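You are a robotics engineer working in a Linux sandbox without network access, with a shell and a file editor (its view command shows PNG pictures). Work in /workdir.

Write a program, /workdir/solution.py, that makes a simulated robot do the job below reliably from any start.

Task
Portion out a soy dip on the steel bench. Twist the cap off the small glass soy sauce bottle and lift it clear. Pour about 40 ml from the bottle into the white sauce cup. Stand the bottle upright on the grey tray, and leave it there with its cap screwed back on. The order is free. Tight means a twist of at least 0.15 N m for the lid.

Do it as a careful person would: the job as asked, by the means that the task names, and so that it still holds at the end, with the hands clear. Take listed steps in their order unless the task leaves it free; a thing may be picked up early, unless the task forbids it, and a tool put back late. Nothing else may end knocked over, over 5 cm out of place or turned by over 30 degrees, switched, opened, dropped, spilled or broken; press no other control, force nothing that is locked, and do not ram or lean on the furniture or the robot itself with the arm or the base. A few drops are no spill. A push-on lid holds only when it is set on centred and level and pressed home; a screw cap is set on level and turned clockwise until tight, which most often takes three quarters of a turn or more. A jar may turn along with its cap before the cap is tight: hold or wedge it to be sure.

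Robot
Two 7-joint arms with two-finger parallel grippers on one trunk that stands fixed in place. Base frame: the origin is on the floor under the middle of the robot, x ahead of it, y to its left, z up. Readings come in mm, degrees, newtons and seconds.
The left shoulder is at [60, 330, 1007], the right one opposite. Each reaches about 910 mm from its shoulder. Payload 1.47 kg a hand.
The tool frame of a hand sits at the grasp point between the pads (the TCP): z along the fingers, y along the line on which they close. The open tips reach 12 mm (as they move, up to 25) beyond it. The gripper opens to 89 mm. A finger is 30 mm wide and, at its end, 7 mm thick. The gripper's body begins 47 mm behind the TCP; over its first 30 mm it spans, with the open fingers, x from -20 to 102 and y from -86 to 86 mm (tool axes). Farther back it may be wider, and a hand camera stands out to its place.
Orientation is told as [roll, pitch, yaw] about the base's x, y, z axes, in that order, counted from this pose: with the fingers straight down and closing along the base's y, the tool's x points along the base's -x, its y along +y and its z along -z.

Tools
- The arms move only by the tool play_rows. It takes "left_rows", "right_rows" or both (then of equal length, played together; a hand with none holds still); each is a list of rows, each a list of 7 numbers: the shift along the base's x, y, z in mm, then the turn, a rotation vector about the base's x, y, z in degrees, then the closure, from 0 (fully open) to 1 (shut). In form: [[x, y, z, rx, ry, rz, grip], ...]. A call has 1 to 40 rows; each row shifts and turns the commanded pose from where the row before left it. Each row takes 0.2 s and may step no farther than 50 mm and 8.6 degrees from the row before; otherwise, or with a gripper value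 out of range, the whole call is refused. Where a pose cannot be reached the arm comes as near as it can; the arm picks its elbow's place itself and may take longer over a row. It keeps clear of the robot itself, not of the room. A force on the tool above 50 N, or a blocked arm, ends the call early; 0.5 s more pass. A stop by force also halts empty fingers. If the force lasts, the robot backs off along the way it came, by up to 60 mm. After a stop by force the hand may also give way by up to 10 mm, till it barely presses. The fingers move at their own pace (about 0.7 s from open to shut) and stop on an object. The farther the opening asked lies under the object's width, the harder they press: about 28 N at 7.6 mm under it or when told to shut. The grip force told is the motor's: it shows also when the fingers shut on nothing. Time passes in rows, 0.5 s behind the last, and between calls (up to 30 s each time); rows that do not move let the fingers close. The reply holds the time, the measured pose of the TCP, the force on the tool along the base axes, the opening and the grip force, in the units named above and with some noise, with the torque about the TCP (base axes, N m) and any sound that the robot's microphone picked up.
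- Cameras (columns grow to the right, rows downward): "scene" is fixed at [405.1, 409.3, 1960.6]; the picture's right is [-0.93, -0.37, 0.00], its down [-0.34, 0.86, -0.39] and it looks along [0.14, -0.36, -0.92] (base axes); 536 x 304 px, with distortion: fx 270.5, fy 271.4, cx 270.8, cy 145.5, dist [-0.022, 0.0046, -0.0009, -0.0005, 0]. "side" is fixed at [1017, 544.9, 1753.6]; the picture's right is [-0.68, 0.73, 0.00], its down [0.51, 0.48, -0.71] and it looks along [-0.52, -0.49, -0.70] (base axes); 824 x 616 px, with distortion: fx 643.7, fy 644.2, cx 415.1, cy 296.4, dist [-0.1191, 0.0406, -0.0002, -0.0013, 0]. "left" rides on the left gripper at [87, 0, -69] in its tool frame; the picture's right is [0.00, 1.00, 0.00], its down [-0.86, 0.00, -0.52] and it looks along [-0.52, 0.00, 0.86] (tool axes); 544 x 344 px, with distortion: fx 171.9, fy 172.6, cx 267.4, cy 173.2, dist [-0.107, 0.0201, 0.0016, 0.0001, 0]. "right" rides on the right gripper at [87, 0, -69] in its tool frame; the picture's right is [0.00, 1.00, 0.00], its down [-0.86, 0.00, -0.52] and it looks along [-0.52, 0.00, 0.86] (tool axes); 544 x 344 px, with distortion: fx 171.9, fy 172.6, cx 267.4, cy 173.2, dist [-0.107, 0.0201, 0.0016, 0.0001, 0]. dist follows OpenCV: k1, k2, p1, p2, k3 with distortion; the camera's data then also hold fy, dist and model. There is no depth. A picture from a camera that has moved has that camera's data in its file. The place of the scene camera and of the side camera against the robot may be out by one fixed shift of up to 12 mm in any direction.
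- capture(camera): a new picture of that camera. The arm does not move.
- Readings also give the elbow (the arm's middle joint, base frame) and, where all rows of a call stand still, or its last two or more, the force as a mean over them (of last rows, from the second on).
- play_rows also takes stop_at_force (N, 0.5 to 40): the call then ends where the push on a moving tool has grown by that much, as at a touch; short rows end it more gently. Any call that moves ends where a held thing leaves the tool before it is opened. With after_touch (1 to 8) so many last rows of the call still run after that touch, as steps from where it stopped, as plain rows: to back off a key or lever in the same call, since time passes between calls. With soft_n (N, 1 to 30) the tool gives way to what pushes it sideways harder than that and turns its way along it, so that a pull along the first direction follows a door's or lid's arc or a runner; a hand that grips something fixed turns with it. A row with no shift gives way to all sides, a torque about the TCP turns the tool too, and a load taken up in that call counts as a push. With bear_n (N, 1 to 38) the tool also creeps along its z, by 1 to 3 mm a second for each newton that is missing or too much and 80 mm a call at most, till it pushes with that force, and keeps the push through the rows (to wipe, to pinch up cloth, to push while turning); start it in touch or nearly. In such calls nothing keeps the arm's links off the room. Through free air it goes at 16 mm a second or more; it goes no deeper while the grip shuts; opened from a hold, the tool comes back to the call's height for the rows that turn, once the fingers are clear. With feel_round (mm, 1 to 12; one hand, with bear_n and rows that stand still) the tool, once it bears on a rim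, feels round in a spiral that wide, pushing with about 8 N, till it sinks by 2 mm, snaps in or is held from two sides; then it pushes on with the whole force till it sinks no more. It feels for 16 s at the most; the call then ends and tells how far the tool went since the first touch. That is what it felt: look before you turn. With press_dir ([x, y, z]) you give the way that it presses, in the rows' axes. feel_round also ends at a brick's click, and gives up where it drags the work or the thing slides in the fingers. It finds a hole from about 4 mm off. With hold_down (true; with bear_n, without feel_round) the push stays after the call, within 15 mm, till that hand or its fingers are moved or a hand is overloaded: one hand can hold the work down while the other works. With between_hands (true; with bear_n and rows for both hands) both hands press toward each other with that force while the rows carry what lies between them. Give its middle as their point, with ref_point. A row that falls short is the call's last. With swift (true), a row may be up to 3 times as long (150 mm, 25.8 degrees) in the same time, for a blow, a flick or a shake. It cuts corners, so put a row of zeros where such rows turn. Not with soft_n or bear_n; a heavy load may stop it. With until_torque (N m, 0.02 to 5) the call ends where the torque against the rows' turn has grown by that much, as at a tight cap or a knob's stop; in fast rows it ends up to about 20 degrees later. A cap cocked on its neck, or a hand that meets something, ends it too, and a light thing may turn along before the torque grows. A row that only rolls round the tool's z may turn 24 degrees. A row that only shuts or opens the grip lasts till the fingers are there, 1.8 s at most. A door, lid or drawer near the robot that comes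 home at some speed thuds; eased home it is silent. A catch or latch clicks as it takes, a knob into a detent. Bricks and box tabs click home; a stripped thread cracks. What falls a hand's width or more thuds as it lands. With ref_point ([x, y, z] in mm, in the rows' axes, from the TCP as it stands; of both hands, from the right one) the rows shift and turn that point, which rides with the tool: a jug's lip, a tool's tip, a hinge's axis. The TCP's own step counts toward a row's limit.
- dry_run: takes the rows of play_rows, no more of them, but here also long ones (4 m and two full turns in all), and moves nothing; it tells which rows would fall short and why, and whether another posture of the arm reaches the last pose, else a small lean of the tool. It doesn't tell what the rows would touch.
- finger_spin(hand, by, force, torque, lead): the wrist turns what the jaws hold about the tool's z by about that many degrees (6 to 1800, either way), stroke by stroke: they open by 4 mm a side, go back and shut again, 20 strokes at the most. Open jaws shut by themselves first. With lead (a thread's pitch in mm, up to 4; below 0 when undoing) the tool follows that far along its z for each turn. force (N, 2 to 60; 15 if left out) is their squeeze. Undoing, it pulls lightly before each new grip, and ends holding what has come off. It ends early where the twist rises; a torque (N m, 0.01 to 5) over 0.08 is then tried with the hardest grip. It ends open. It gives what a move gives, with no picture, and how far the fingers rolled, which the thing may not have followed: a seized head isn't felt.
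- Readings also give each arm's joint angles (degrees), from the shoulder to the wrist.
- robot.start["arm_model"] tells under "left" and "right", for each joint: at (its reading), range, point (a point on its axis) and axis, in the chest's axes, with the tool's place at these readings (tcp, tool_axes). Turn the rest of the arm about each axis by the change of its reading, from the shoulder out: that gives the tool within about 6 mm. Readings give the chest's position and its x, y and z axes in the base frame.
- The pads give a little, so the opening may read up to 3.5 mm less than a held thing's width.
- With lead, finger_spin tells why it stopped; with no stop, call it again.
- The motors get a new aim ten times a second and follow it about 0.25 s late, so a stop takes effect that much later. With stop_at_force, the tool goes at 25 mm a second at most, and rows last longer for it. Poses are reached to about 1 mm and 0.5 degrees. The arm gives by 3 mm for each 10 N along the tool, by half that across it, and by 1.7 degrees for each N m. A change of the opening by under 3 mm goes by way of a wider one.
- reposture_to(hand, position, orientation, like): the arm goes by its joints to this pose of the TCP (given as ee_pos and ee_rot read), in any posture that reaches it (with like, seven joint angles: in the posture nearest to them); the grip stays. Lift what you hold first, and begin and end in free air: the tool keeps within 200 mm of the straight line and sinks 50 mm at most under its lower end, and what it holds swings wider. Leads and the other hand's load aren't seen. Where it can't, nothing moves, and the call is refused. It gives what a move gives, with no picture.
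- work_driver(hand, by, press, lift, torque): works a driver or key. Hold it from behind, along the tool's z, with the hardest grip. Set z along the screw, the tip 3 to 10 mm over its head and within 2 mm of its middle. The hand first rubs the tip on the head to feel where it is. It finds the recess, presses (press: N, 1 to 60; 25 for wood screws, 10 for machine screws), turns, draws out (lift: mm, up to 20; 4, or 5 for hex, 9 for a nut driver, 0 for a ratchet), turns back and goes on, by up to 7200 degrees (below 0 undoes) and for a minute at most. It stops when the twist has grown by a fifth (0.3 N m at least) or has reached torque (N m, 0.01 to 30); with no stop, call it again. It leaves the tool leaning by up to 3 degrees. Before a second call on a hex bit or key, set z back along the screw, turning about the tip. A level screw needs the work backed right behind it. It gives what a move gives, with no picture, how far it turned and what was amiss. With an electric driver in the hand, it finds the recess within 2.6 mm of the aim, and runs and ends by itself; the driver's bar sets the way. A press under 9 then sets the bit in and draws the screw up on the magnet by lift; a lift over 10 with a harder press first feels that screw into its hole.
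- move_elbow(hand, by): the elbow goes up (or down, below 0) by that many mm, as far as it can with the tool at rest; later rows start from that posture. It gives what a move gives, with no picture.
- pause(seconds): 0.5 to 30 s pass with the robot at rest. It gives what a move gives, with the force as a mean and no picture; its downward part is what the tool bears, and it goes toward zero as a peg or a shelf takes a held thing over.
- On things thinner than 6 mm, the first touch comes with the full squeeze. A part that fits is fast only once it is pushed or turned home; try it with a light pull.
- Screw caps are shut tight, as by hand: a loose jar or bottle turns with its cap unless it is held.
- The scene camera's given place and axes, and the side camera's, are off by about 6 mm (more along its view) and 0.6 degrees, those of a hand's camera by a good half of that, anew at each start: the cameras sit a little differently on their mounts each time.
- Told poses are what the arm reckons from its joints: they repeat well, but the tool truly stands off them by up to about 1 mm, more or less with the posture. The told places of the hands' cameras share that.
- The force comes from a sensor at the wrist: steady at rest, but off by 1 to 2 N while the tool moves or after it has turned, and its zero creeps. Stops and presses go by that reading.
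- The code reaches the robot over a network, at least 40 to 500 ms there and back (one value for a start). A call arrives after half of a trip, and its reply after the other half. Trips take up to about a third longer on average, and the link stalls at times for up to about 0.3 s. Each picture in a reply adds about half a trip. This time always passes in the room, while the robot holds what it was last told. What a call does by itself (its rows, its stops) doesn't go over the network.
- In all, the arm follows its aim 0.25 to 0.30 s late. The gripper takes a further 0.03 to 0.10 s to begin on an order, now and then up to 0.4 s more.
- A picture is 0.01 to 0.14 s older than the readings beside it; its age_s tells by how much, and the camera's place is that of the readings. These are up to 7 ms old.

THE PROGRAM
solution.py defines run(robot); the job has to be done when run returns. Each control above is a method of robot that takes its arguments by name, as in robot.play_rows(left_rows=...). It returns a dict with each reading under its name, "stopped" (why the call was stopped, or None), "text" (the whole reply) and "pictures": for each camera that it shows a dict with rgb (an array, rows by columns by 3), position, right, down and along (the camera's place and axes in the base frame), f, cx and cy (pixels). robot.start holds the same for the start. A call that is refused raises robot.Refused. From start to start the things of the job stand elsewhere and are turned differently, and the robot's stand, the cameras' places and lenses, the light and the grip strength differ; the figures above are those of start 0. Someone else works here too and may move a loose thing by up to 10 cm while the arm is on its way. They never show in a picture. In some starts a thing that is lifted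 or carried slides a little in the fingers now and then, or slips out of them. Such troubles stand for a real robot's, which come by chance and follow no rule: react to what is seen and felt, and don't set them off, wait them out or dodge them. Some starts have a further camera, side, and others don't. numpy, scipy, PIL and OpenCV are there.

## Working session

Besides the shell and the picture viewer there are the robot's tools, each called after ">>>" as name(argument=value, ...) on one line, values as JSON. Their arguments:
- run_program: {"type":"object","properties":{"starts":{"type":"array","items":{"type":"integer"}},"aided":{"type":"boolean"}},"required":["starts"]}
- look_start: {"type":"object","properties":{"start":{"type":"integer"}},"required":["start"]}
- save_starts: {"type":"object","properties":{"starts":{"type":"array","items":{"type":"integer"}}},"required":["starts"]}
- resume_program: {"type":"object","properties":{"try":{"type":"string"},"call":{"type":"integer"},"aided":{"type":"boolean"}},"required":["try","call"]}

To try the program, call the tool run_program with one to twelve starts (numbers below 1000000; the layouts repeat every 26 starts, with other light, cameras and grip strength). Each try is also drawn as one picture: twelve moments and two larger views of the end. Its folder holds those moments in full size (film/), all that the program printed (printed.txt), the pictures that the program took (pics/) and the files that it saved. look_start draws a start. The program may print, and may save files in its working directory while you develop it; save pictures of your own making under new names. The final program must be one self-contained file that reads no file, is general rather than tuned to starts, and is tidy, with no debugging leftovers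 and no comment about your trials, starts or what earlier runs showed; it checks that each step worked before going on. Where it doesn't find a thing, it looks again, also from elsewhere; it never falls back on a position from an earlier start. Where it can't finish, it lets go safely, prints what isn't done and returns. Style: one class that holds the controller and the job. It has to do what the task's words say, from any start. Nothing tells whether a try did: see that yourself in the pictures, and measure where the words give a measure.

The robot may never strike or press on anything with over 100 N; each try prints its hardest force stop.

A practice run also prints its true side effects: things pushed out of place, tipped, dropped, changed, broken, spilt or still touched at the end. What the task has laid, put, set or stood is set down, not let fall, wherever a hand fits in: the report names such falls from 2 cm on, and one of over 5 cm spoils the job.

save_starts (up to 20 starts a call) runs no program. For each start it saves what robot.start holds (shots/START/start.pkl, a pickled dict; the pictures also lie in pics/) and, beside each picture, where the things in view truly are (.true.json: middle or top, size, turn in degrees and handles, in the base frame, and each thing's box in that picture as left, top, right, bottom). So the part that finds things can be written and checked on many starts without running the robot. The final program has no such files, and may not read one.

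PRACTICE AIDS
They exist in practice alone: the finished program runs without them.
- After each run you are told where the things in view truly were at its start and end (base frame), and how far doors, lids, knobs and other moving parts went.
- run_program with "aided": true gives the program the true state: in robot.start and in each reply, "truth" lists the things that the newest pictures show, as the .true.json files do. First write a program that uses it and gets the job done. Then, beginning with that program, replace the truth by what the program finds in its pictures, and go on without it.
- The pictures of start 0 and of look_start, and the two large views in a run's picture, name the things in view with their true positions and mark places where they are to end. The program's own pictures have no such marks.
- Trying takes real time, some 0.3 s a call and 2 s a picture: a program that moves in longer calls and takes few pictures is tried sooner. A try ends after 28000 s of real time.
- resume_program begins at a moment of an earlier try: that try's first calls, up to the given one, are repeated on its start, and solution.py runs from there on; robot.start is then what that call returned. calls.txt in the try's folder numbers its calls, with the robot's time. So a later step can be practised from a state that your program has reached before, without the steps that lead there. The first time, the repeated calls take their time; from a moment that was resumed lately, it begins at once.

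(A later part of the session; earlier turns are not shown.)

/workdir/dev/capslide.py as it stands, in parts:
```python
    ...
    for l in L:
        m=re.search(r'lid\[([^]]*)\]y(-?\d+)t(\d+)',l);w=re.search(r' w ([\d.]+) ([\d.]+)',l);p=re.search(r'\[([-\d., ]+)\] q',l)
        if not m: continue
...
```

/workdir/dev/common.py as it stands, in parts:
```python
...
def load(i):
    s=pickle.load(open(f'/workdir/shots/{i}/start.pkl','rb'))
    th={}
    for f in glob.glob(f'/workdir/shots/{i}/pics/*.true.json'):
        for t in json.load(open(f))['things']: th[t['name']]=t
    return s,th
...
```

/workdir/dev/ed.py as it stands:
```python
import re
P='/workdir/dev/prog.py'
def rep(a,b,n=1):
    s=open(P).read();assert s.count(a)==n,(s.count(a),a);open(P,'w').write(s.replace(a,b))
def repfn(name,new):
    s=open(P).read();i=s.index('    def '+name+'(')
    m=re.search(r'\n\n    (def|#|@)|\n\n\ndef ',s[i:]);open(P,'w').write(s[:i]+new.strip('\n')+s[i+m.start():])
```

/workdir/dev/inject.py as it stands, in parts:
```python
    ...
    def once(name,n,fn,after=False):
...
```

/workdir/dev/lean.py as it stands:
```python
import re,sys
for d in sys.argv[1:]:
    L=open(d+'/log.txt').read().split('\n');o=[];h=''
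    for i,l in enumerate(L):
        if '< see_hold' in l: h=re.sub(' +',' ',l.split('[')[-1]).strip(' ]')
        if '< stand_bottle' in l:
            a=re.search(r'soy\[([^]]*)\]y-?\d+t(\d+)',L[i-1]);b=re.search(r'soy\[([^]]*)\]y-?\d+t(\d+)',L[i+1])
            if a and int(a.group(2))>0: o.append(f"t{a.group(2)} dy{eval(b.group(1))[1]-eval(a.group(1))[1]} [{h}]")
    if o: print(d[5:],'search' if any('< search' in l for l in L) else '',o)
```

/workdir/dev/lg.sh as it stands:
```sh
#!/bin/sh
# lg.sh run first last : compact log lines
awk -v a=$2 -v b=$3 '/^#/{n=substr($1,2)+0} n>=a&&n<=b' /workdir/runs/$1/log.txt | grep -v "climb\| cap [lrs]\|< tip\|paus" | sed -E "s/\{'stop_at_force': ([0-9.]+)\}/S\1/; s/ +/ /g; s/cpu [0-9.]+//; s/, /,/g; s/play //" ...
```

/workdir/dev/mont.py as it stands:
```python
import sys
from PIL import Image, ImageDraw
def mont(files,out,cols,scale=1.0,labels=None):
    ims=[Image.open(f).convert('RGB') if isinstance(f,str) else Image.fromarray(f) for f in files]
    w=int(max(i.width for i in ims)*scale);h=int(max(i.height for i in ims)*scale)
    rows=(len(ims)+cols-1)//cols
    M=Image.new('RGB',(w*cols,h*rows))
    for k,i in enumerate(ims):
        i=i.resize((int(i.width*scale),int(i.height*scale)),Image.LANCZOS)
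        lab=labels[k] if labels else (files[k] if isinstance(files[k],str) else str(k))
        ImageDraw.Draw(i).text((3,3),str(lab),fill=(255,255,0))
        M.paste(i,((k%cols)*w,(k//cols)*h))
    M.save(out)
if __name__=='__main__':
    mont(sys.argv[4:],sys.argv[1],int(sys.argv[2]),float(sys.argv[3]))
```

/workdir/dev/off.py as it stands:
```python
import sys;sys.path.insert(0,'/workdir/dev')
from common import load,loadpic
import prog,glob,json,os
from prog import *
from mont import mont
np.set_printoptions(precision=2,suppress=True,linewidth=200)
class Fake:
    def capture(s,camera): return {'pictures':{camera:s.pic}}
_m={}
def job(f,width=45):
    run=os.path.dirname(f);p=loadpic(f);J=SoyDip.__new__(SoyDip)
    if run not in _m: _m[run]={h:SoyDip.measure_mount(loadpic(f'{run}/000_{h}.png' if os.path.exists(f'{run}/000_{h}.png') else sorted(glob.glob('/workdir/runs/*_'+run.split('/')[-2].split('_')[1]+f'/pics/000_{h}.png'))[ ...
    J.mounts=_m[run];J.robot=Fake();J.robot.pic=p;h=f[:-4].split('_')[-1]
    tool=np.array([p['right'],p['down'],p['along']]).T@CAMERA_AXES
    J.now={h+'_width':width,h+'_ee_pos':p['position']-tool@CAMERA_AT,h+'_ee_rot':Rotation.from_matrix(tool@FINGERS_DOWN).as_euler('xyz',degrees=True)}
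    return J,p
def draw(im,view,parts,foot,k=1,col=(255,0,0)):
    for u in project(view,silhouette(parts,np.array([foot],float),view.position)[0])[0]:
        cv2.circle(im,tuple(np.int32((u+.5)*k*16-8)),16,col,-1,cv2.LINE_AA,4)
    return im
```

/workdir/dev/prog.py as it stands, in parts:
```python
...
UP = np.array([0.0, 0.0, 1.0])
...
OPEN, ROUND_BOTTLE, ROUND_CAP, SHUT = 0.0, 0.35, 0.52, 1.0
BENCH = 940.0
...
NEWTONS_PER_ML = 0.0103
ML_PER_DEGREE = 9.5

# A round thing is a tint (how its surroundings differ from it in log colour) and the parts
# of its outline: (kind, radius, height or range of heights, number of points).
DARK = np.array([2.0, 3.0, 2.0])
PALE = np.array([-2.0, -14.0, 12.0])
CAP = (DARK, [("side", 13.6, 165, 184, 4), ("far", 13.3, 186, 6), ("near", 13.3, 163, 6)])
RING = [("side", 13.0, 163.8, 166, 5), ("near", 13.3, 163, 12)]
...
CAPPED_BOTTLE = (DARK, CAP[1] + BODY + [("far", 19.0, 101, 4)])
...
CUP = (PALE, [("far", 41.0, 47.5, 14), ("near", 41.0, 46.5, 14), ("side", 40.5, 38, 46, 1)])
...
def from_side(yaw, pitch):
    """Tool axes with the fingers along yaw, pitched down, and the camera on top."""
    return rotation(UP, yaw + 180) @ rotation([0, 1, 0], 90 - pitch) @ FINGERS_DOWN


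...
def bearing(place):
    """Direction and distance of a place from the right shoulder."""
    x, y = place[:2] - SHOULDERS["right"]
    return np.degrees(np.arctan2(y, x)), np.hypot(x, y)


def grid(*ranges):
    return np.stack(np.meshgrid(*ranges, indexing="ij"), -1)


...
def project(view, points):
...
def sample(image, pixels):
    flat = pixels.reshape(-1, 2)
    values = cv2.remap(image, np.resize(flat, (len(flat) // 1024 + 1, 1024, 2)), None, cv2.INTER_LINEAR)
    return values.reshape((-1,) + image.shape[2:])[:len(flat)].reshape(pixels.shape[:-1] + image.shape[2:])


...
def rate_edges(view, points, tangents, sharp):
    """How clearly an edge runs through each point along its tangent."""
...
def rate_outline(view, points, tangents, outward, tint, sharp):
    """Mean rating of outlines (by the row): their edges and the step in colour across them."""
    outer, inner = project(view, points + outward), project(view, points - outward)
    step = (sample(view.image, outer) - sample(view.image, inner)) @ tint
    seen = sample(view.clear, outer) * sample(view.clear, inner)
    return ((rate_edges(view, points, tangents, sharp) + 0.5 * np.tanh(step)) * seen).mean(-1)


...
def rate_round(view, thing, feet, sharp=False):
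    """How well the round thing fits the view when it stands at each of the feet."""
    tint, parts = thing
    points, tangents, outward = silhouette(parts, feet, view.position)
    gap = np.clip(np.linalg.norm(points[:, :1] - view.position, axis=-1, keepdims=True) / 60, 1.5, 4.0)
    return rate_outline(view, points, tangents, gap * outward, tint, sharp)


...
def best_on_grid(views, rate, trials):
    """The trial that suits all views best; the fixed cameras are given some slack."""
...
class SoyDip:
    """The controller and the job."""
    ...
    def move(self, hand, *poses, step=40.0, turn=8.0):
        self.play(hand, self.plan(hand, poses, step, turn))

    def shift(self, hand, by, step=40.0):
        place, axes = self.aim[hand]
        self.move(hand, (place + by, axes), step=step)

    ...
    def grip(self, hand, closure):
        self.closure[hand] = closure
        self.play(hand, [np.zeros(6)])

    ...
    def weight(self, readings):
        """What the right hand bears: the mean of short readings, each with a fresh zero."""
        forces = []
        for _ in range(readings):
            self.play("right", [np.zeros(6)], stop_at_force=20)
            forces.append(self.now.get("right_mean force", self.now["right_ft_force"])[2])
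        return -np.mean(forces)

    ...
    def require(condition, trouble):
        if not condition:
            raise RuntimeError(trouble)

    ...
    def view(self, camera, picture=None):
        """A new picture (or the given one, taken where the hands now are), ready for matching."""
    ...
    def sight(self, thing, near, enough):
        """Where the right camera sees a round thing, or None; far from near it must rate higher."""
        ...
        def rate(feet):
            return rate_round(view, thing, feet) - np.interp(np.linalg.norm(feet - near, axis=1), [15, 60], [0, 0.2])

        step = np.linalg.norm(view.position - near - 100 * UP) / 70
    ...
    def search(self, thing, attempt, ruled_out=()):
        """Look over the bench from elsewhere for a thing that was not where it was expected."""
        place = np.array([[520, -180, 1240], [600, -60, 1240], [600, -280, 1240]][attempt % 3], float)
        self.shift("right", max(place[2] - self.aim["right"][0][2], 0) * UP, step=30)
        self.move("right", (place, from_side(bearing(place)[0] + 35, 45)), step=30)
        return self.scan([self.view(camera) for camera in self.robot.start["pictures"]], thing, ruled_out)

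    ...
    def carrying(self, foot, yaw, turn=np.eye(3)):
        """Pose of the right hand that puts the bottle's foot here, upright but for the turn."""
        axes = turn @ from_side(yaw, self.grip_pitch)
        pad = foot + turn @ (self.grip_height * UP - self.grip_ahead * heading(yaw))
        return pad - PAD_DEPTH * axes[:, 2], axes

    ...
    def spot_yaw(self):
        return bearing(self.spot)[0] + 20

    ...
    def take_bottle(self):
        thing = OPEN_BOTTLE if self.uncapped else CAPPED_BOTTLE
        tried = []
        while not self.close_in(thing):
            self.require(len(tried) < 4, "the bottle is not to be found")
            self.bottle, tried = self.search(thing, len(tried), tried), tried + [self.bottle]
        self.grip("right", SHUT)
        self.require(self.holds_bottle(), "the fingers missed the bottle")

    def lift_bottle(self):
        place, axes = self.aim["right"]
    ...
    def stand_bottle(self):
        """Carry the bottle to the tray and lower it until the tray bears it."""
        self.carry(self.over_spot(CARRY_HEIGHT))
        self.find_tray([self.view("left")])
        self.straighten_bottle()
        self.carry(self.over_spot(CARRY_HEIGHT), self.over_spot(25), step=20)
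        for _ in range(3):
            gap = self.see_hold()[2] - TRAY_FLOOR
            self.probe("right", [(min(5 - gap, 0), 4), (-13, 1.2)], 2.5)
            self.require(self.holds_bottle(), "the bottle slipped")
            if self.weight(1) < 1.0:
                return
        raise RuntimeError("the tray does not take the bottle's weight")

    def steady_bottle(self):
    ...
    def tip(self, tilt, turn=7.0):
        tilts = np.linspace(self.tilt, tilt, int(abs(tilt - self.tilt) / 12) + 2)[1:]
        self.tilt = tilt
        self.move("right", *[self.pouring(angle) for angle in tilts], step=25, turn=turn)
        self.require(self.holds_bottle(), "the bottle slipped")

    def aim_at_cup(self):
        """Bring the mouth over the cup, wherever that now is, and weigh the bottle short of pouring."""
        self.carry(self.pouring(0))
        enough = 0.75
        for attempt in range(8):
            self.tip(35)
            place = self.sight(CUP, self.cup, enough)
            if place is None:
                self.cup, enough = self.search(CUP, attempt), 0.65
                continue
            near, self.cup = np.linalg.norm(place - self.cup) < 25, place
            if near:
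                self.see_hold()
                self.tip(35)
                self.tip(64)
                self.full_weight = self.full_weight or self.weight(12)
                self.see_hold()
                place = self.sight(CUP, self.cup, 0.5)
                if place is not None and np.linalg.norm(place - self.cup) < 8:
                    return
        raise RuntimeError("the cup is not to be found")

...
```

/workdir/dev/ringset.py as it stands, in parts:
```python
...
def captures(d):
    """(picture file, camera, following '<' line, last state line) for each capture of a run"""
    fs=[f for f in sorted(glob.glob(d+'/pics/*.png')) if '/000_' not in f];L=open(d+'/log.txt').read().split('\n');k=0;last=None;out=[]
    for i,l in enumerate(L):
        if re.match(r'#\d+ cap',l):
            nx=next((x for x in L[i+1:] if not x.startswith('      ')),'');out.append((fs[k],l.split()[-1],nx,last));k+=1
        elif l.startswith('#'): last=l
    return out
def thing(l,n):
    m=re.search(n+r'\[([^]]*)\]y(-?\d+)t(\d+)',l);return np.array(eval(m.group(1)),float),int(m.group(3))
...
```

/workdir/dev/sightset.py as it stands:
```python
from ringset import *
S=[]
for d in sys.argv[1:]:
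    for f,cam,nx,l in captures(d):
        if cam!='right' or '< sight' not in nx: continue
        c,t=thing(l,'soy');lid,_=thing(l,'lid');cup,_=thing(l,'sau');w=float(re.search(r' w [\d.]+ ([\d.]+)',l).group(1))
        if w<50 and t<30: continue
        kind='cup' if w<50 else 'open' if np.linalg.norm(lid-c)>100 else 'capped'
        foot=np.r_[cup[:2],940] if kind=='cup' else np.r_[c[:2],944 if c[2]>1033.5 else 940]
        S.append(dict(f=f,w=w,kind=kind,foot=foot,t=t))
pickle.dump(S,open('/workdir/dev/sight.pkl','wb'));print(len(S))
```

```bash
cd /workdir && cat > /tmp/e4.py <<'E'
import sys;sys.path.insert(0,'/workdir/dev')
from ed import *
rep('''            return rate_round(view, thing, feet) - np.interp(np.linalg.norm(feet - near, axis=1), [15, 60], [0, 0.2])
''','''            doubt = np.interp(np.linalg.norm(feet - near, axis=1), [15, 60], [0, 0.2])
            return rate_round(view, thing, feet) - doubt
''')
E
python3 /tmp/e4.py; cat >> dev/inject.py <<'E'
        if t[0]=='lean1': once('take_bottle',1,lambda s,t=t:setattr(s,'grip_pitch',15.-t[1]),True)
        if t[0]=='lean2':
            def g(s,t=t):
                s.grip('right',ROUND_BOTTLE);s.grip_pitch=5.+t[1];s.move('right',s.carrying(s.bottle,s.spot_yaw()),step=10,turn=4);s.grip('right',SHUT);s.grip_pitch=5.
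            once('uncap',1,g,True)
        if t[0]=='light':
            def g(s): s.full_weight+=0.14
            once('aim_at_cup',1,g,True)
            def g2(s,n,f=SoyDip.gauge,c=[0]):
                if s.tilt==35 and not c[0]: c[0]=1;s.full_weight-=0.14
                f(s,n)
            SoyDip.gauge=g2
        if t[0]=='tray2':
            def g(s,t=t): s.tray=s.tray+np.array(t[1],float)
            once('pour',1,g,True)
E
cat > dev/faults.py <<'E'
FAULTS={5:[('lean1',14),('tray2',[60,80,0])],7:[('lean2',15)],9:[('lean1',-11),('light',)],11:[('lean2',9),('tray2',[-100,0,0])]}
E
cat dev/prog.py dev/wrap.py dev/inject.py dev/faults.py > solution.py; python3 -c "import solution"
```

```text
(no output)
```

>>> run_program(starts=[31,33,35,37], aided=true)

```text
start 31: the program ran to its end; ended at 174 s after 151 calls; force stops 0; side effects: none; picture: runs/020_start31/film.png
truly, at the start (base frame, mm): soy sauce bottle middle [807.0, 118.0, 1031.0], turned -70.0 degrees; sauce cup middle [686.0, -153.0, 964.0], turned -171.0 degrees; service tray middle [676.0, 352.0, 950.0], turned -90.0 degrees
truly, at the end (base frame, mm): soy sauce bottle middle [608.0, 306.0, 1035.0], turned -57.0 degrees; sauce cup middle [686.0, -153.0, 964.0], turned -171.0 degrees; service tray middle [676.0, 352.0, 950.0], turned -90.0 degrees; lid middle [608.0, 306.0, 1121.0], turned -2.0 degrees; dish lid middle [875.0, 320.0, 987.0], turned -92.0 degrees; firm tofu block middle [875.0, 320.0, 957.0], turned -92.0 degrees; long dish middle [875.0, 320.0, 958.0], turned -92.0 degrees
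truly, parts that move: ultraviolet cabinet start key slides from 0 (shut) to 3 (open) mm: -0 at the start, -0 to -0 on the way, -0 at the end; kitchen scale tare button slides from 0 (shut) to 2 (open) mm: -0 at the start, -0 to -0 on the way, -0 at the end; food dial turns from -100 (shut) to 100 (open) degrees: -60 at the start, -60 to -60 on the way, -60 at the end; ultraviolet cabinet door turns from 0 (shut) to 110 (open) degrees: 0 at the start, 0 to 0 on the way, 0 at the end
fault ('lean1', 14)
fault ('tray2', [60, 80, 0])
Done: about 42 ml poured; the bottle stands capped on the tray.

start 33: the program ran to its end; ended at 295 s after 214 calls; force stops 0; side effects: none; picture: runs/020_start33/film.png
truly, at the start (base frame, mm): soy sauce bottle middle [786.0, -91.0, 1031.0], turned 122.0 degrees; sauce cup middle [575.0, -252.0, 964.0], turned -172.0 degrees; service tray middle [676.0, 252.0, 950.0], turned -90.0 degrees
truly, at the end (base frame, mm): soy sauce bottle middle [612.0, 285.0, 1035.0], turned 142.0 degrees; sauce cup middle [575.0, -252.0, 964.0], turned -172.0 degrees; service tray middle [676.0, 252.0, 950.0], turned -90.0 degrees; lid middle [612.0, 285.0, 1121.0], turned -165.0 degrees; dish lid middle [875.0, 220.0, 987.0], turned -92.0 degrees; firm tofu block middle [875.0, 220.0, 957.0], turned -92.0 degrees; long dish middle [875.0, 220.0, 958.0], turned -92.0 degrees
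truly, parts that move: ultraviolet cabinet start key slides from 0 (shut) to 3 (open) mm: -0 at the start, -0 to -0 on the way, -0 at the end; kitchen scale tare button slides from 0 (shut) to 2 (open) mm: -0 at the start, -0 to -0 on the way, -0 at the end
fault ('lean2', 15)
Trouble: the bottle slipped.
Done: about 41 ml poured; the bottle stands capped on the tray.

start 35: the program ran to its end; ended at 380 s after 332 calls; force stops 0; side effects: none; picture: runs/020_start35/film.png
truly, at the start (base frame, mm): soy sauce bottle middle [797.0, -4.0, 1031.0], turned -11.0 degrees; sauce cup middle [672.0, -296.0, 964.0], turned -121.0 degrees; service tray middle [653.0, 246.0, 950.0], turned 94.0 degrees
truly, at the end (base frame, mm): soy sauce bottle middle [608.0, 263.0, 1035.0], turned -24.0 degrees; sauce cup middle [672.0, -296.0, 964.0], turned -121.0 degrees; service tray middle [653.0, 246.0, 950.0], turned 94.0 degrees; lid middle [608.0, 263.0, 1121.0], turned 33.0 degrees; dish lid middle [875.0, 270.0, 987.0], turned -92.0 degrees; firm tofu block middle [875.0, 270.0, 957.0], turned -92.0 degrees; long dish middle [875.0, 270.0, 958.0], turned -92.0 degrees
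truly, parts that move: ultraviolet cabinet door turns from 0 (shut) to 110 (open) degrees: 0 at the start, 0 to 0 on the way, 0 at the end
fault ('lean1', -11)
fault ('light',)
Trouble: the bottle's neck is not to be seen.
Trouble: too little has come out.
Done: about 38 ml poured; the bottle stands capped on the tray.

start 37: the program ran to its end; ended at 189 s after 170 calls; force stops 0; side effects: none; picture: runs/020_start37/film.png
truly, at the start (base frame, mm): soy sauce bottle middle [770.0, -114.0, 1031.0], turned -101.0 degrees; sauce cup middle [641.0, -192.0, 964.0], turned -7.0 degrees; service tray middle [676.0, 252.0, 950.0], turned -90.0 degrees
truly, at the end (base frame, mm): soy sauce bottle middle [614.0, 288.0, 1035.0], turned -90.0 degrees; sauce cup middle [641.0, -192.0, 964.0], turned -7.0 degrees; service tray middle [676.0, 252.0, 950.0], turned -90.0 degrees; lid middle [614.0, 288.0, 1121.0], turned -35.0 degrees; dish lid middle [875.0, 220.0, 987.0], turned -92.0 degrees; firm tofu block middle [875.0, 220.0, 957.0], turned -92.0 degrees; long dish middle [875.0, 220.0, 958.0], turned -92.0 degrees
truly, parts that move: ultraviolet cabinet start key slides from 0 (shut) to 3 (open) mm: -0 at the start, -0 to -0 on the way, -0 at the end; kitchen scale tare button slides from 0 (shut) to 2 (open) mm: -0 at the start, -0 to -0 on the way, -0 at the end
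fault ('lean2', 9)
fault ('tray2', [-100, 0, 0])
Done: about 37 ml poured; the bottle stands capped on the tray.
```

```bash
cd /workdir && python3 dev/lean.py runs/020*; python3 dev/pool.py runs/020* | cut -c1-200; grep -h "< find_tray" runs/020_start3[17]/log.txt | sed -E 's/array//g; s/ +/ /g'; sh dev/lg.sh 020_start35 13 34 | sed -E 's/lid\[.*//; s/Tz [^ ]+//' | cut -c1-130; echo; sh dev/lg.sh 020_start33 42 56 | sed -E 's/lid\[.*//; s/Tz [^ ]+//' | cut -c1-130
```

```text
020_start31  ['t6 dy10 [-3.5 86.8 9.1]']
020_start33 search ['t3 dy6 [-3.5 93.6 21.7]']
020_start35 search ['t11 dy-19 [17.5 86.4 26.]']
020_start37  ['t4 dy6 [-5. 77.2 10.1]']
020_start31 h 78..85 lean 14 err a19 h6 g 85.5:19 85.5:27 86.4:36 86.4:38 35:42 POOL 47
020_start33 h 78..95 lean 15 err a23 h6 g 94.2:30 94.2:33 94.6:36 94.6:38 35:41 POOL 29
020_start35 h 76..86 lean 11 err a17 h2 g 85.6:26 85.6:32 86.1:35 86.1:36 35:38 POOL 38
020_start37 h 76..86 lean 9 err a11 h3 g 89.4:32 89.4:34 89.7:37 89.7:38 35:38 POOL 40
 < find_tray None cpu 0.5 (([670., 350., 0.]), ([610., 305., 944.]))
 < find_tray None cpu 0.0 (([670., 350., 0.]), ([610., 305., 944.]))
 < find_tray None cpu 0.2 (([670., 350., 0.]), ([610., 305., 944.]))
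 < find_tray None cpu 0.4 (([670., 250., 0.]), ([610., 280., 944.]))
 < find_tray None cpu 0.0 (([670., 250., 0.]), ([610., 280., 944.]))
 < find_tray None cpu 0.1 (([680., 250., 0.]), ([610., 280., 944.]))
#13 18.9 r 4 [796.7,-7.9,1096.2]  F [0.4,0.0,-1.9]  w 88.8 44.8 28.3 soy[799,-5,1101]y-13t0  
 < see_hold [ 816.4 21.3 1014.5]  [16. 84.8 26. ]
#15 21.4 r 6 [689.7,131.9,1098.6]  F [0.2,0.1,-2.2]  w 88.8 44.8 28.3 soy[692,135,1103]y-8t6  
#16 23.2 r 5 [600.9,247.4,1100.6]  F [0.2,0.2,-2.0]  w 88.8 44.8 27.8 soy[603,251,1104]y-4t11  
 < find_tray None  (array([660.,240.,4.]),array([608. ,266.4,944. ]))
 < see_hold [ 609.7 266.5 1012.3]  [17.5 86.4 26. ]
#19 25.5 r 4 [600.4,247.2,1057.8]  F [0.5,0.3,-2.3]  w 88.8 44.8 27.8 soy[602,251,1061]y-4t11  
 < see_hold [609. 265.8 968.6]  [17.5 86.4 26. ]
#21 29.1 r 16 S2.5 [600.0,247.1,1033.3]  F [0.2,0.3,0.3]  w 88.8 44.8 27.9 soy[602,251,1037]y-4t11  
#22 30.0 r 1 S20 [600.0,247.1,1033.3]  F [0.17,0.35,0.0]  w 88.8 44.8 27.8 soy[602,251,1037]y-4t11  
 < stand_bottle None  
#23 31.1 r 1 [600.0,247.1,1033.3]  F [0.09,0.1,-0.05]  w 88.8 58.4 0.1 soy[595,232,1036]y-6t0  
#25 32.8 r 1 [600.0,247.1,1033.3]  F [0.06,0.12,-0.1]  w 88.8 88.8 0.1 soy[595,232,1035]y-6t0  
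#26 35.1 r 4 [573.2,181.2,1057.8]  F [0.3,-0.1,-0.1]  w 88.8 88.8 0.1 soy[595,232,1035]y-6t0  
#27 36.6 r 3 [572.6,180.9,1174.4]  F [-0.2,0.0,0.2]  w 88.8 88.8 0.1 soy[595,232,1035]y-6t0  
 < clear_right None  
#28 39.1 r 9 [737.7,-100.4,1174.8]  F [-0.1,0.6,0.3]  w 88.8 88.8 0.2 soy[595,232,1035]y-6t0  
 < sight None  
#30 40.8 r 3 [738.1,-102.1,1238.7]  F [0.3,0.1,-0.5]  w 88.8 88.8 0.1 soy[595,232,1035]y-6t0  
#31 43.1 r 8 [521.3,-180.5,1238.2]  F [0.6,0.0,-1.0]  w 88.8 88.8 0.0 soy[595,232,1035]y-6t0  

#42 66.3 l 1 [450.0,280.0,1289.9]  F [-0.49,-0.27,-0.54]  w 42.5 44.5 0.1 soy[609,280,1035]y140t0  
#43 68.5 l 6 [608.5,281.6,1180.7]  F [-0.1,-0.2,-0.7]  w 42.0 44.5 0.1 soy[609,281,1035]y140t0  
#44 70.2 l 4 [608.1,280.8,1181.8]  F [-2.8,-2.0,-4.0]  w 42.0 44.5 0.1 soy[609,280,1035]y140t0  
#46 72.4 l 4 [608.5,280.7,1181.9]  F [-0.2,-0.3,-0.4]  w 42.0 44.5 0.2 soy[609,280,1035]y140t0  
#48 74.7 l 4 [607.9,279.2,1138.5]  F [-0.6,0.1,-0.6]  w 42.5 44.5 0.1 soy[609,281,1035]y140t0  
#49 76.2 l 1 [608.0,279.6,1138.4]  F [-0.45,0.01,-0.4]  w 27.2 44.5 27.8 soy[609,280,1035]y140t0  
 < take_cap 0.0  [ 607.7 279.8 1138.5]
#50 77.9 l 4 [607.9,279.3,1138.6]  F [-0.9,-0.5,-1.3]  w 27.2 44.5 28.3 soy[609,280,1035]y141t0  
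#51 82.0 l 16 {'until_torque': 0.3} [607.6,279.5,1142.1]  F [0.6,1.3,0.9]  w 27.2 44.5 27.3 soy[609,280,1036]y140t0  
#52 84.5 l 8 S4 [607.7,279.0,1161.7]  F [0.1,-0.1,0.0]  w 27.2 44.5 28.0 soy[609,280,1035]y141t0  
#53 85.9 l 3 [607.0,279.4,1180.5]  F [0.4,0.1,0.0]  w 27.2 44.5 27.6 soy[609,280,1035]y141t0  
#54 87.0 l 1 [607.0,279.4,1180.4]  F [0.28,-0.03,-0.12]  w 27.2 44.5 27.9 soy[609,280,1035]y141t0  
 < lift_cap True  
#56 88.5 l 1 [607.0,279.4,1180.4]  F [0.31,-0.03,-0.1]  w 27.2 44.5 28.2 soy[609,280,1035]y141t0  
```

```bash
cd /workdir && sh dev/lg.sh 020_start33 12 28 | sed -E 's/lid\[.*//; s/Tz [^ ]+//' | cut -c1-130; grep -n -B3 "< sight None" runs/020_start33/log.txt | cut -c1-200; python3 - <<'E'
import sys;sys.path.insert(0,'/workdir/dev')
from ringset import *
C=captures('/workdir/runs/020_start33');P=[f for f,cam,nx,l in C if cam=='right' and 25<thing(l,'soy')[1]<70]
print([p[-13:] for p in P]);mont('/workdir/v/a.png',2,1,[P[0],P[-3],P[-2],P[-1]]) if 0 else os.system('python3 /workdir/dev/mont.py /workdir/v/a.png 2 1 '+' '.join([P[0],P[-4],P[-2],P[-1]]))
E
```

```text
#12 19.5 r 1 [782.4,-95.8,1025.6]  F [-0.69,0.47,1.3]  w 88.8 45.2 27.8 soy[786,-91,1031]y122t0  
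 < take_bottle None  
#13 21.7 r 4 [782.5,-96.3,1096.1]  F [-0.5,0.5,-1.1]  w 88.8 30.8 27.8 soy[786,-92,1054]y126t1  
#14 22.8 r 1 S20 [782.6,-96.3,1096.1]  F [-0.02,0.0,-2.44]  w 88.8 30.8 27.6 soy[786,-92,1054]y126t1  
#15 26.9 r 40 S1.5 [782.9,-95.7,1074.2]  F [0.2,-0.2,-0.4]  w 88.8 30.8 27.8 soy[787,-92,1032]y126t1  
 < put_down None  
#16 28.4 r 1 [782.9,-95.7,1074.5]  F [-0.15,0.03,0.06]  w 88.8 88.8 0.1 soy[788,-93,1031]y126t0  
#17 30.8 r 4 [739.7,-158.3,1099.3]  F [0.0,0.1,0.1]  w 88.8 88.8 0.1 soy[788,-93,1031]y126t0  
#18 32.1 r 2 [739.7,-158.9,1174.6]  F [0.0,0.0,0.0]  w 88.8 88.8 0.0 soy[788,-93,1031]y126t0  
 < clear_right None  
#19 33.3 r 1 [719.5,-186.1,1174.4]  F [0.2,-0.2,0.3]  w 88.8 88.8 0.1 soy[788,-93,1031]y126t0  
 < sight [786.3 -91.1 940. ]  
#21 35.4 r 3 [721.3,-184.6,1064.5]  F [-0.1,0.2,0.2]  w 88.8 88.8 0.0 soy[788,-93,1031]y126t0  
 < sight [786. -93.2 940. ]  
#23 38.1 r 2 [751.7,-142.2,1042.7]  F [-0.2,0.0,0.0]  w 88.8 88.8 0.0 soy[788,-93,1031]y126t0  
 < sight [785.7 -93.3 940. ]  
#25 40.4 r 4 [783.4,-97.0,1025.9]  F [0.1,-0.2,0.4]  w 88.8 88.8 0.0 soy[788,-93,1031]y126t0  
#26 42.4 r 1 [783.4,-95.8,1026.2]  F [0.16,0.02,0.18]  w 88.8 44.5 27.7 soy[787,-92,1032]y127t0  
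 < take_bottle None  
#27 44.1 r 4 [783.6,-96.0,1095.4]  F [0.0,0.1,-2.3]  w 88.8 44.5 28.5 soy[787,-92,1101]y127t0  
 < see_hold [ 786.9 -91.5 1008.2]  [ 2.5 85.2 15. ]
132-  < see_hold [ 408.6 -187.2  989.7] cpu 0.1 [-21.5  84.4   5. ]
133-#84 cap right
134-      climb [ 568.8 -252.1  940. ] 0.44
135:  < sight None cpu 0.9 
136-#85 127.0 r play 6  [512.3, -208.8, 1089.5] q [ 19 -21 -24 142  85  56 -85] F [-0.2, 0.0, -2.5] Tz -0.02 w 27.2 44.5 27.5 soy[519, -211, 1099]y121t34 sau[575, -252, 964]y-172t0 lid[569, 400, 1182]
137-#86 cap right
138-      climb [ 576.4 -248.8  940. ] 0.67
139:  < sight None cpu 0.1 
--
148-#93 138.0 r play 15  [817.6, -302.7, 1089.2] q [ -2  35 -11  76  93  61 -72] F [-0.3, -0.1, -2.5] Tz -0.03 w 27.2 44.0 27.3 soy[821, -306, 1096]y112t34 sau[575, -252, 964]y-172t0 lid[569, 400, 118
149-#94 cap right
150-      climb [ 876.7 -378.5  940. ] 0.48
151:  < sight None cpu 0.1 
['085_right.png', '086_right.png', '103_right.png', '104_right.png', '107_right.png', '115_right.png', '124_right.png', '125_right.png', '129_right.png', '130_right.png', '201_right.png']
```

View /workdir/v/a.png

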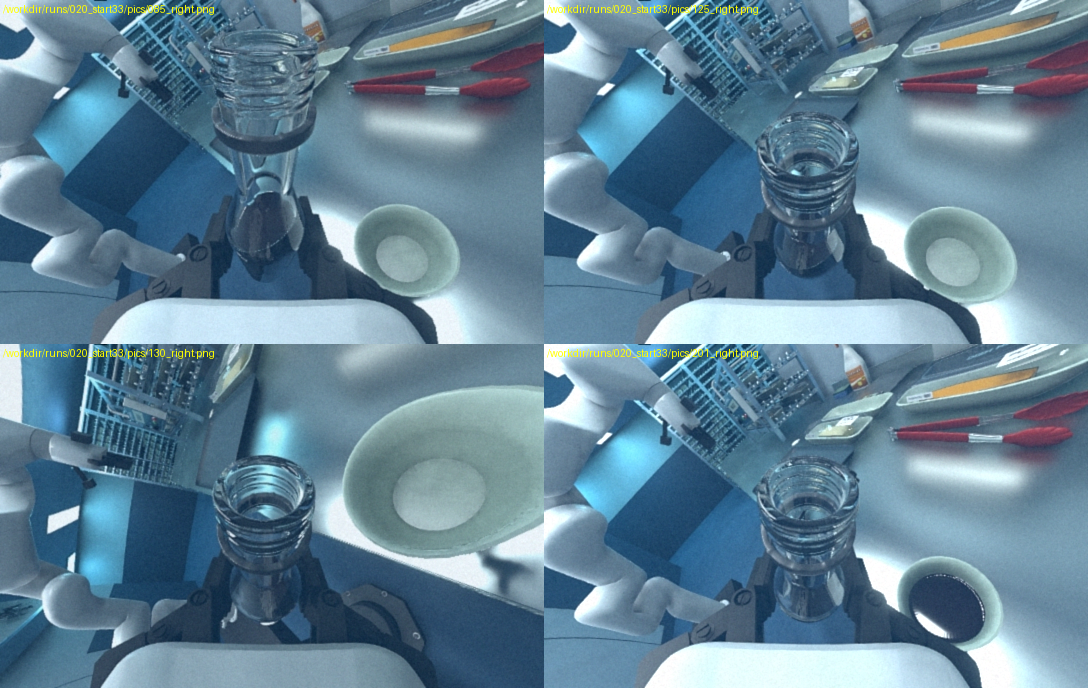

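```bash
cd /workdir && python3 dev/sightset.py runs/016* runs/017* runs/018_start{17,19,25,26,27,28,30,32,34,36,38} runs/019* runs/020* && cat > dev/cup1.py <<'E'
from ringset import *
import collections,multiprocessing as mp
S=[s for s in pickle.load(open('/workdir/dev/sight.pkl','rb')) if s['kind']=='cup']
SC=[]
for d in sorted(glob.glob('/workdir/runs/01[6-9]*')+glob.glob('/workdir/runs/02*')):
    if not os.path.exists(d+'/log.txt') or '018_start29' in d or '018_start30' in d: continue
    C=captures(d);first=sorted(glob.glob(d+'/pics/000_*.png'));cup=np.r_[thing(C[-1][3],'sau')[0][:2],940]
    SC.append(('survey',[(f,89) for f in first+[C[0][0],C[1][0]]],cup))
    for i,c in enumerate(C):
        if i>3 and '< scan' in c[2]:
            w=dict(zip(('left','right'),map(float,re.search(r' w ([\d.]+) ([\d.]+)',c[3]).groups())))
            SC.append(('search',[(x[0],w.get(x[1],0)) for x in C[i+1-len(first):i+1]],cup))
def mk(mode):
    def ro(view, points, tangents, outward, tint, sharp):
        outer, inner = project(view, points + outward), project(view, points - outward)
        o,i=sample(view.image, outer),sample(view.image, inner)
        step = (o-i) @ tint
        if mode: step=np.where(o[...,1]>np.log(mode+20.),(o-i)@DARK,step)
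        seen = sample(view.clear, outer) * sample(view.clear, inner)
        return ((rate_edges(view, points, tangents, sharp) + 0.5 * np.tanh(step)) * seen).mean(-1)
    return ro
V=eval(sys.argv[1])
def one(s):
    out=[]
    if isinstance(s,dict):
        v=job(s['f'],s['w'])[0].view('right');step=np.linalg.norm(v.position-s['foot']-100*UP)/70;st=np.arange(-160,160,step)
        feet=s['foot']+grid(st,st,[0]).reshape(-1,3);dd=np.linalg.norm(feet-s['foot'],axis=1);k='t35' if s['t']<50 else 't64';n=s['f']
    else: vs=[job(f,w)[0].view(f[:-4].split('_')[-1]) for f,w in s[1]];k=s[0];n=s[1][-1][0]
    for t,mode in V:
        prog.rate_outline=mk(mode);th=(np.array(t,float),CUP[1])
        if isinstance(s,dict): r=rate_round(v,th,feet)
        else:
            feet,r=best_on_grid(vs,lambda view,f:rate_round(view,th,f),grid(np.arange(480,920,7.),np.arange(-600,420,7.),[BENCH]));dd=np.linalg.norm(feet-s[2],axis=1)
        out.append((r[dd<20].max(),r[dd>45].max()))
    return k,n[-30:].replace('pics/',''),out
with mp.Pool(4) as p: R=p.map(one,S+SC)
R=[r for r in R if not(r[0]=='t35' and max(o[0] for o in r[2])<.55)]
for j,v in enumerate(V):
    print(v)
    for k in('t35','t64','survey','search'):
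        Q=[r for r in R if r[0]==k];a=np.array([r[2][j] for r in Q]);m=a[:,0]-a[:,1]
        print('  ',k,len(a),'true',np.percentile(a[:,0],[0,10,50]),'false',np.percentile(a[:,1],[50,90,100]),'margin',np.sort(m)[:4],Q[np.argmin(m)][1])
E
nproc; time python3 dev/cup1.py "[((-2,-14,12),0),((-2,-14,12),215),((0,-14,14),0),((4,-18,13),0),((4,-18,13),215)]"
```

```text
434
2
((-2, -14, 12), 0)
   t35 54 true [0.59 0.9  1.  ] false [0.52 0.63 0.67] margin [-0.03  0.02  0.12  0.24] 020_start33/107_right.png
   t64 43 true [0.43 0.65 0.92] false [0.61 0.69 0.75] margin [-0.07 -0.04 -0.03 -0.03] 020_start33/130_right.png
   survey 50 true [2.93 3.94 5.12] false [2.4  2.79 2.94] margin [0.54 0.54 0.82 1.15] 019_start21/005_right.png
   search 11 true [1.66 1.67 3.08] false [1.73 1.85 1.87] margin [-0.18 -0.07 -0.01  0.5 ] /018_start19/240_side.png
((-2, -14, 12), 215)
   t35 54 true [0.81 1.04 1.19] false [0.53 0.64 0.67] margin [0.19 0.31 0.34 0.38] 020_start33/107_right.png
   t64 43 true [0.74 0.81 1.01] false [0.65 0.74 0.8 ] margin [0.1  0.11 0.11 0.14] 017_start12/064_right.png
   survey 50 true [2.93 4.15 5.28] false [2.42 2.81 2.95] margin [0.54 0.54 0.82 1.34] 019_start21/005_right.png
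   search 11 true [1.66 2.3  3.08] false [1.75 1.87 1.92] margin [-0.07  0.52  0.73  0.88] /020_start33/113_side.png
((0, -14, 14), 0)
   t35 54 true [0.72 0.99 1.1 ] false [0.41 0.55 0.63] margin [0.25 0.33 0.36 0.39] 020_start33/107_right.png
   t64 43 true [0.52 0.75 0.97] false [0.53 0.6  0.67] margin [0.02 0.09 0.16 0.18] 020_start33/130_right.png
   survey 50 true [2.85 3.82 4.82] false [2.48 2.83 3.04] margin [0.5  0.5  0.53 0.98] 017_start21/005_right.png
   search 11 true [1.55 2.14 2.83] false [1.77 1.89 1.93] margin [-0.13  0.37  0.45  0.62] /020_start33/113_side.png
((4, -18, 13), 0)
   t35 54 true [0.74 1.03 1.14] false [0.41 0.56 0.64] margin [0.25 0.33 0.38 0.38] 020_start33/107_right.png
   t64 43 true [0.61 0.77 1.  ] false [0.56 0.61 0.68] margin [0.03 0.15 0.15 0.19] 020_start33/130_right.png
   survey 50 true [2.81 3.75 4.87] false [2.34 2.66 2.89] margin [0.53 0.53 0.6  1.14] 017_start21/005_right.png
   search 11 true [1.51 2.09 2.81] false [1.68 1.77 1.81] margin [-0.08  0.4   0.59  0.75] /020_start33/113_side.png
((4, -18, 13), 215)
   t35 54 true [0.81 1.12 1.2 ] false [0.43 0.56 0.63] margin [0.32 0.45 0.45 0.49] 020_start33/107_right.png
   t64 43 true [0.74 0.81 1.03] false [0.59 0.68 0.75] margin [0.16 0.18 0.19 0.19] 020_start33/130_right.png
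   survey 50 true [2.81 3.83 5.01] false [2.36 2.76 2.9 ] margin [0.51 0.51 0.59 1.19] 017_start21/005_right.png
   search 11 true [1.51 2.09 2.81] false [1.69 1.75 1.81] margin [-0.07  0.4   0.97  1.02] /020_start33/113_side.png
real	2m51.343s
user	4m54.274s
sys	0m41.630s
```

```bash
cd /workdir && python3 dev/cup1.py "[((8,-22,13),215),((6,-22,15),200),((4,-18,12),200),((10,-30,18),215)]" | cut -c1-125
```

```text
((8, -22, 13), 215)
   t35 54 true [0.81 1.12 1.2 ] false [0.42 0.55 0.62] margin [0.36 0.47 0.48 0.51] 020_start33/107_right.png
   t64 43 true [0.74 0.81 1.  ] false [0.58 0.65 0.72] margin [0.15 0.17 0.19 0.21] 020_start33/130_right.png
   survey 50 true [2.68 3.68 4.73] false [2.21 2.64 2.76] margin [0.5  0.5  0.55 1.12] 017_start21/005_right.png
   search 11 true [1.41 1.96 2.67] false [1.6  1.67 1.71] margin [-0.02  0.36  0.92  1.  ] /020_start33/113_side.png
((6, -22, 15), 200)
   t35 54 true [0.83 1.16 1.22] false [0.44 0.56 0.64] margin [0.33 0.46 0.49 0.51] 020_start33/107_right.png
   t64 43 true [0.75 0.83 1.04] false [0.61 0.69 0.77] margin [0.15 0.17 0.18 0.18] 020_start33/130_right.png
   survey 50 true [2.85 3.85 4.99] false [2.35 2.82 2.94] margin [0.51 0.51 0.6  1.2 ] 017_start21/005_right.png
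   search 11 true [1.53 2.1  2.82] false [1.7  1.82 1.82] margin [-0.06  0.4   1.    1.04] /020_start33/113_side.png
((4, -18, 12), 200)
   t35 54 true [0.81 1.12 1.21] false [0.46 0.58 0.65] margin [0.29 0.41 0.46 0.46] 020_start33/107_right.png
   t64 43 true [0.74 0.82 1.04] false [0.63 0.7  0.78] margin [0.13 0.15 0.17 0.18] 020_start33/130_right.png
   survey 50 true [2.85 3.91 5.13] false [2.32 2.76 2.86] margin [0.55 0.55 0.71 1.26] 017_start21/005_right.png
   search 11 true [1.55 2.15 2.9 ] false [1.67 1.73 1.79] margin [-0.03  0.47  0.99  1.03] /020_start33/113_side.png
((10, -30, 18), 215)
   t35 54 true [0.84 1.15 1.24] false [0.45 0.58 0.66] margin [0.3  0.43 0.45 0.49] 020_start33/107_right.png
   t64 43 true [0.76 0.84 1.06] false [0.63 0.69 0.75] margin [0.12 0.15 0.17 0.2 ] 020_start33/130_right.png
   survey 50 true [2.92 3.96 5.19] false [2.35 2.76 2.89] margin [0.6  0.6  0.74 1.37] 017_start21/005_right.png
   search 11 true [1.58 2.17 2.92] false [1.7  1.73 1.78] margin [0.   0.46 0.96 1.09] /020_start33/113_side.png
```

```bash
cd /workdir && cat > /tmp/e5.py <<'E'
import sys;sys.path.insert(0,'/workdir/dev')
from ed import *
rep("PALE = np.array([-2.0, -14.0, 12.0])\n","PALE = np.array([7.0, -22.0, 13.0])\n")
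rep("ML_PER_DEGREE = 9.5\n","ML_PER_DEGREE = 9.5\n\nGLARE = np.log(235.0)\n")
rep('''    """Mean rating of outlines (by the row): their edges and the step in colour across them."""
''','''    """Mean rating of outlines (by the row): their edges and the step in colour across them.

    Against glare any thing looks dark, whatever its tint.
    """
''')
rep('''    step = (sample(view.image, outer) - sample(view.image, inner)) @ tint
''','''    around, within = sample(view.image, outer), sample(view.image, inner)
    step = ((around - within) * np.where(around[..., 1:2] > GLARE, DARK, tint)).sum(-1)
''')
repfn('scan','''
    def scan(self, views, thing, tried=()):
        """The most likely place of a round thing on the whole bench.

        Of the places tried in vain, the first is favoured with its surroundings, where the thing
        may have been moved; one that was tried twice is ruled out.
        """
        trials = grid(np.arange(480, 920, 7.0), np.arange(-600, 420, 7.0), [BENCH])
        places, ratings = best_on_grid(views, lambda view, feet: rate_round(view, thing, feet), trials)
        if tried:
            distances = np.linalg.norm(places[:, None] - tried, axis=-1)
            ratings += 0.4 * (distances[:, 0] < 130)
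            ratings[np.sum(distances < 30, axis=1) > 1] = -np.inf
        return places[np.argmax(ratings)]
''')
repfn('search','''
    def search(self, thing, tried):
        """Look over the bench from elsewhere for a thing that was not at the places tried."""
        place = np.array([[600, -280, 1240], [520, -180, 1240], [600, -60, 1240]][len(tried) % 3], float)
        self.shift("right", max(place[2] - self.aim["right"][0][2], 0) * UP, step=30)
        self.move("right", (place, from_side(bearing(place)[0] + 35, 45)), step=30)
        return self.scan([self.view(camera) for camera in self.robot.start["pictures"]], thing, tried)
''')
rep('''            self.require(len(tried) < 4, "the bottle is not to be found")
            self.bottle, tried = self.search(thing, len(tried), tried), tried + [self.bottle]
''','''            tried.append(self.bottle)
            self.require(len(tried) < 6, "the bottle is not to be found")
            self.bottle = self.search(thing, tried)
''')
rep('''        enough = 0.75
        for attempt in range(8):
            self.tip(35)
            place = self.sight(CUP, self.cup, enough)
            if place is None:
                self.cup, enough = self.search(CUP, attempt), 0.65
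''','''        tried = []
        for _ in range(8):
            self.tip(35)
            place = self.sight(CUP, self.cup, 0.72)
            if place is None:
                tried.append(self.cup)
                self.cup = self.search(CUP, tried)
''')
rep('''            if self.weight(1) < 1.0:
                return
''','''            if self.weight(1) < 1.0:
                self.bottle = self.spot
                return
''')
E
python3 /tmp/e5.py; cat > dev/scan2.py <<'E'
from ringset import *
import multiprocessing as mp
def one(d):
    C=captures(d);fs=sorted(glob.glob(d+'/pics/000_*.png'))+[C[0][0],C[1][0]];l=C[3][3]
    vs=[job(f,89)[0].view(f[:-4].split('_')[-1]) for f in fs];o=[]
    for n,th in(('soy',CAPPED_BOTTLE),('sau',CUP)):
        feet,r=best_on_grid(vs,lambda view,f:rate_round(view,th,f),grid(np.arange(480,920,7.),np.arange(-600,420,7.),[BENCH]));dd=np.linalg.norm(feet[:,:2]-thing(l,n)[0][:2],axis=1)
        o+=[r[dd<20].max()-r[dd>45].max(),dd[np.argmax(r)]]
    return d[-11:],len(fs),o
with mp.Pool(2) as p: R=p.map(one,sorted(glob.glob('/workdir/runs/01[6-9]*')+glob.glob('/workdir/runs/02*')))
for j in(0,2): print([(r[0],r[1],round(float(r[2][j]),2),int(r[2][j+1])) for r in sorted(R,key=lambda r:r[2][j])[:7]],max(r[2][j+1] for r in R))
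E
python3 dev/scan2.py
```

```text
[('016_start11', 6, 1.64, 4), ('020_start31', 6, 1.7, 6), ('/016_start5', 6, 1.99, 12), ('020_start33', 6, 2.08, 5), ('/017_start7', 6, 2.1, 2), ('/016_start7', 6, 2.11, 2), ('016_start23', 6, 2.17, 2)] 12.649110640673518
[('017_start21', 6, 0.6, 1), ('019_start21', 6, 0.6, 1), ('016_start16', 6, 0.73, 6), ('018_start27', 6, 1.37, 4), ('019_start27', 6, 1.44, 4), ('018_start25', 6, 1.47, 3), ('017_start22', 6, 1.48, 11)] 11.704699910719626
```

```bash
cd /workdir && for d in runs/01[6-9]* runs/02*; do [ -f $d/pics/000_side.png ] || echo -n "$d "; done; echo; for d in shots/*; do ls $d/pics | grep -q side || echo -n "$d "; done; echo; cp dev/prog.py solution.py; cp dev/prog.py dev/prog_v3.py; python3 - <<'E'
import ast,re
s=open('/workdir/solution.py').read();t=ast.parse(s)
names=[n.name for n in ast.walk(t) if isinstance(n,ast.FunctionDef)]+re.findall(r'\b[A-Z][A-Z_]{2,}\b',s)+re.findall(r'self\.(\w+)',s)
print('unused',{n for n in names if len(re.findall(r'\b'+n+r'\b',s))<2},len(s.split('\n')),max(map(len,s.split('\n'))))
E
```

```text
unused {'INTER_LINEAR', '__init__'} 827 112
```

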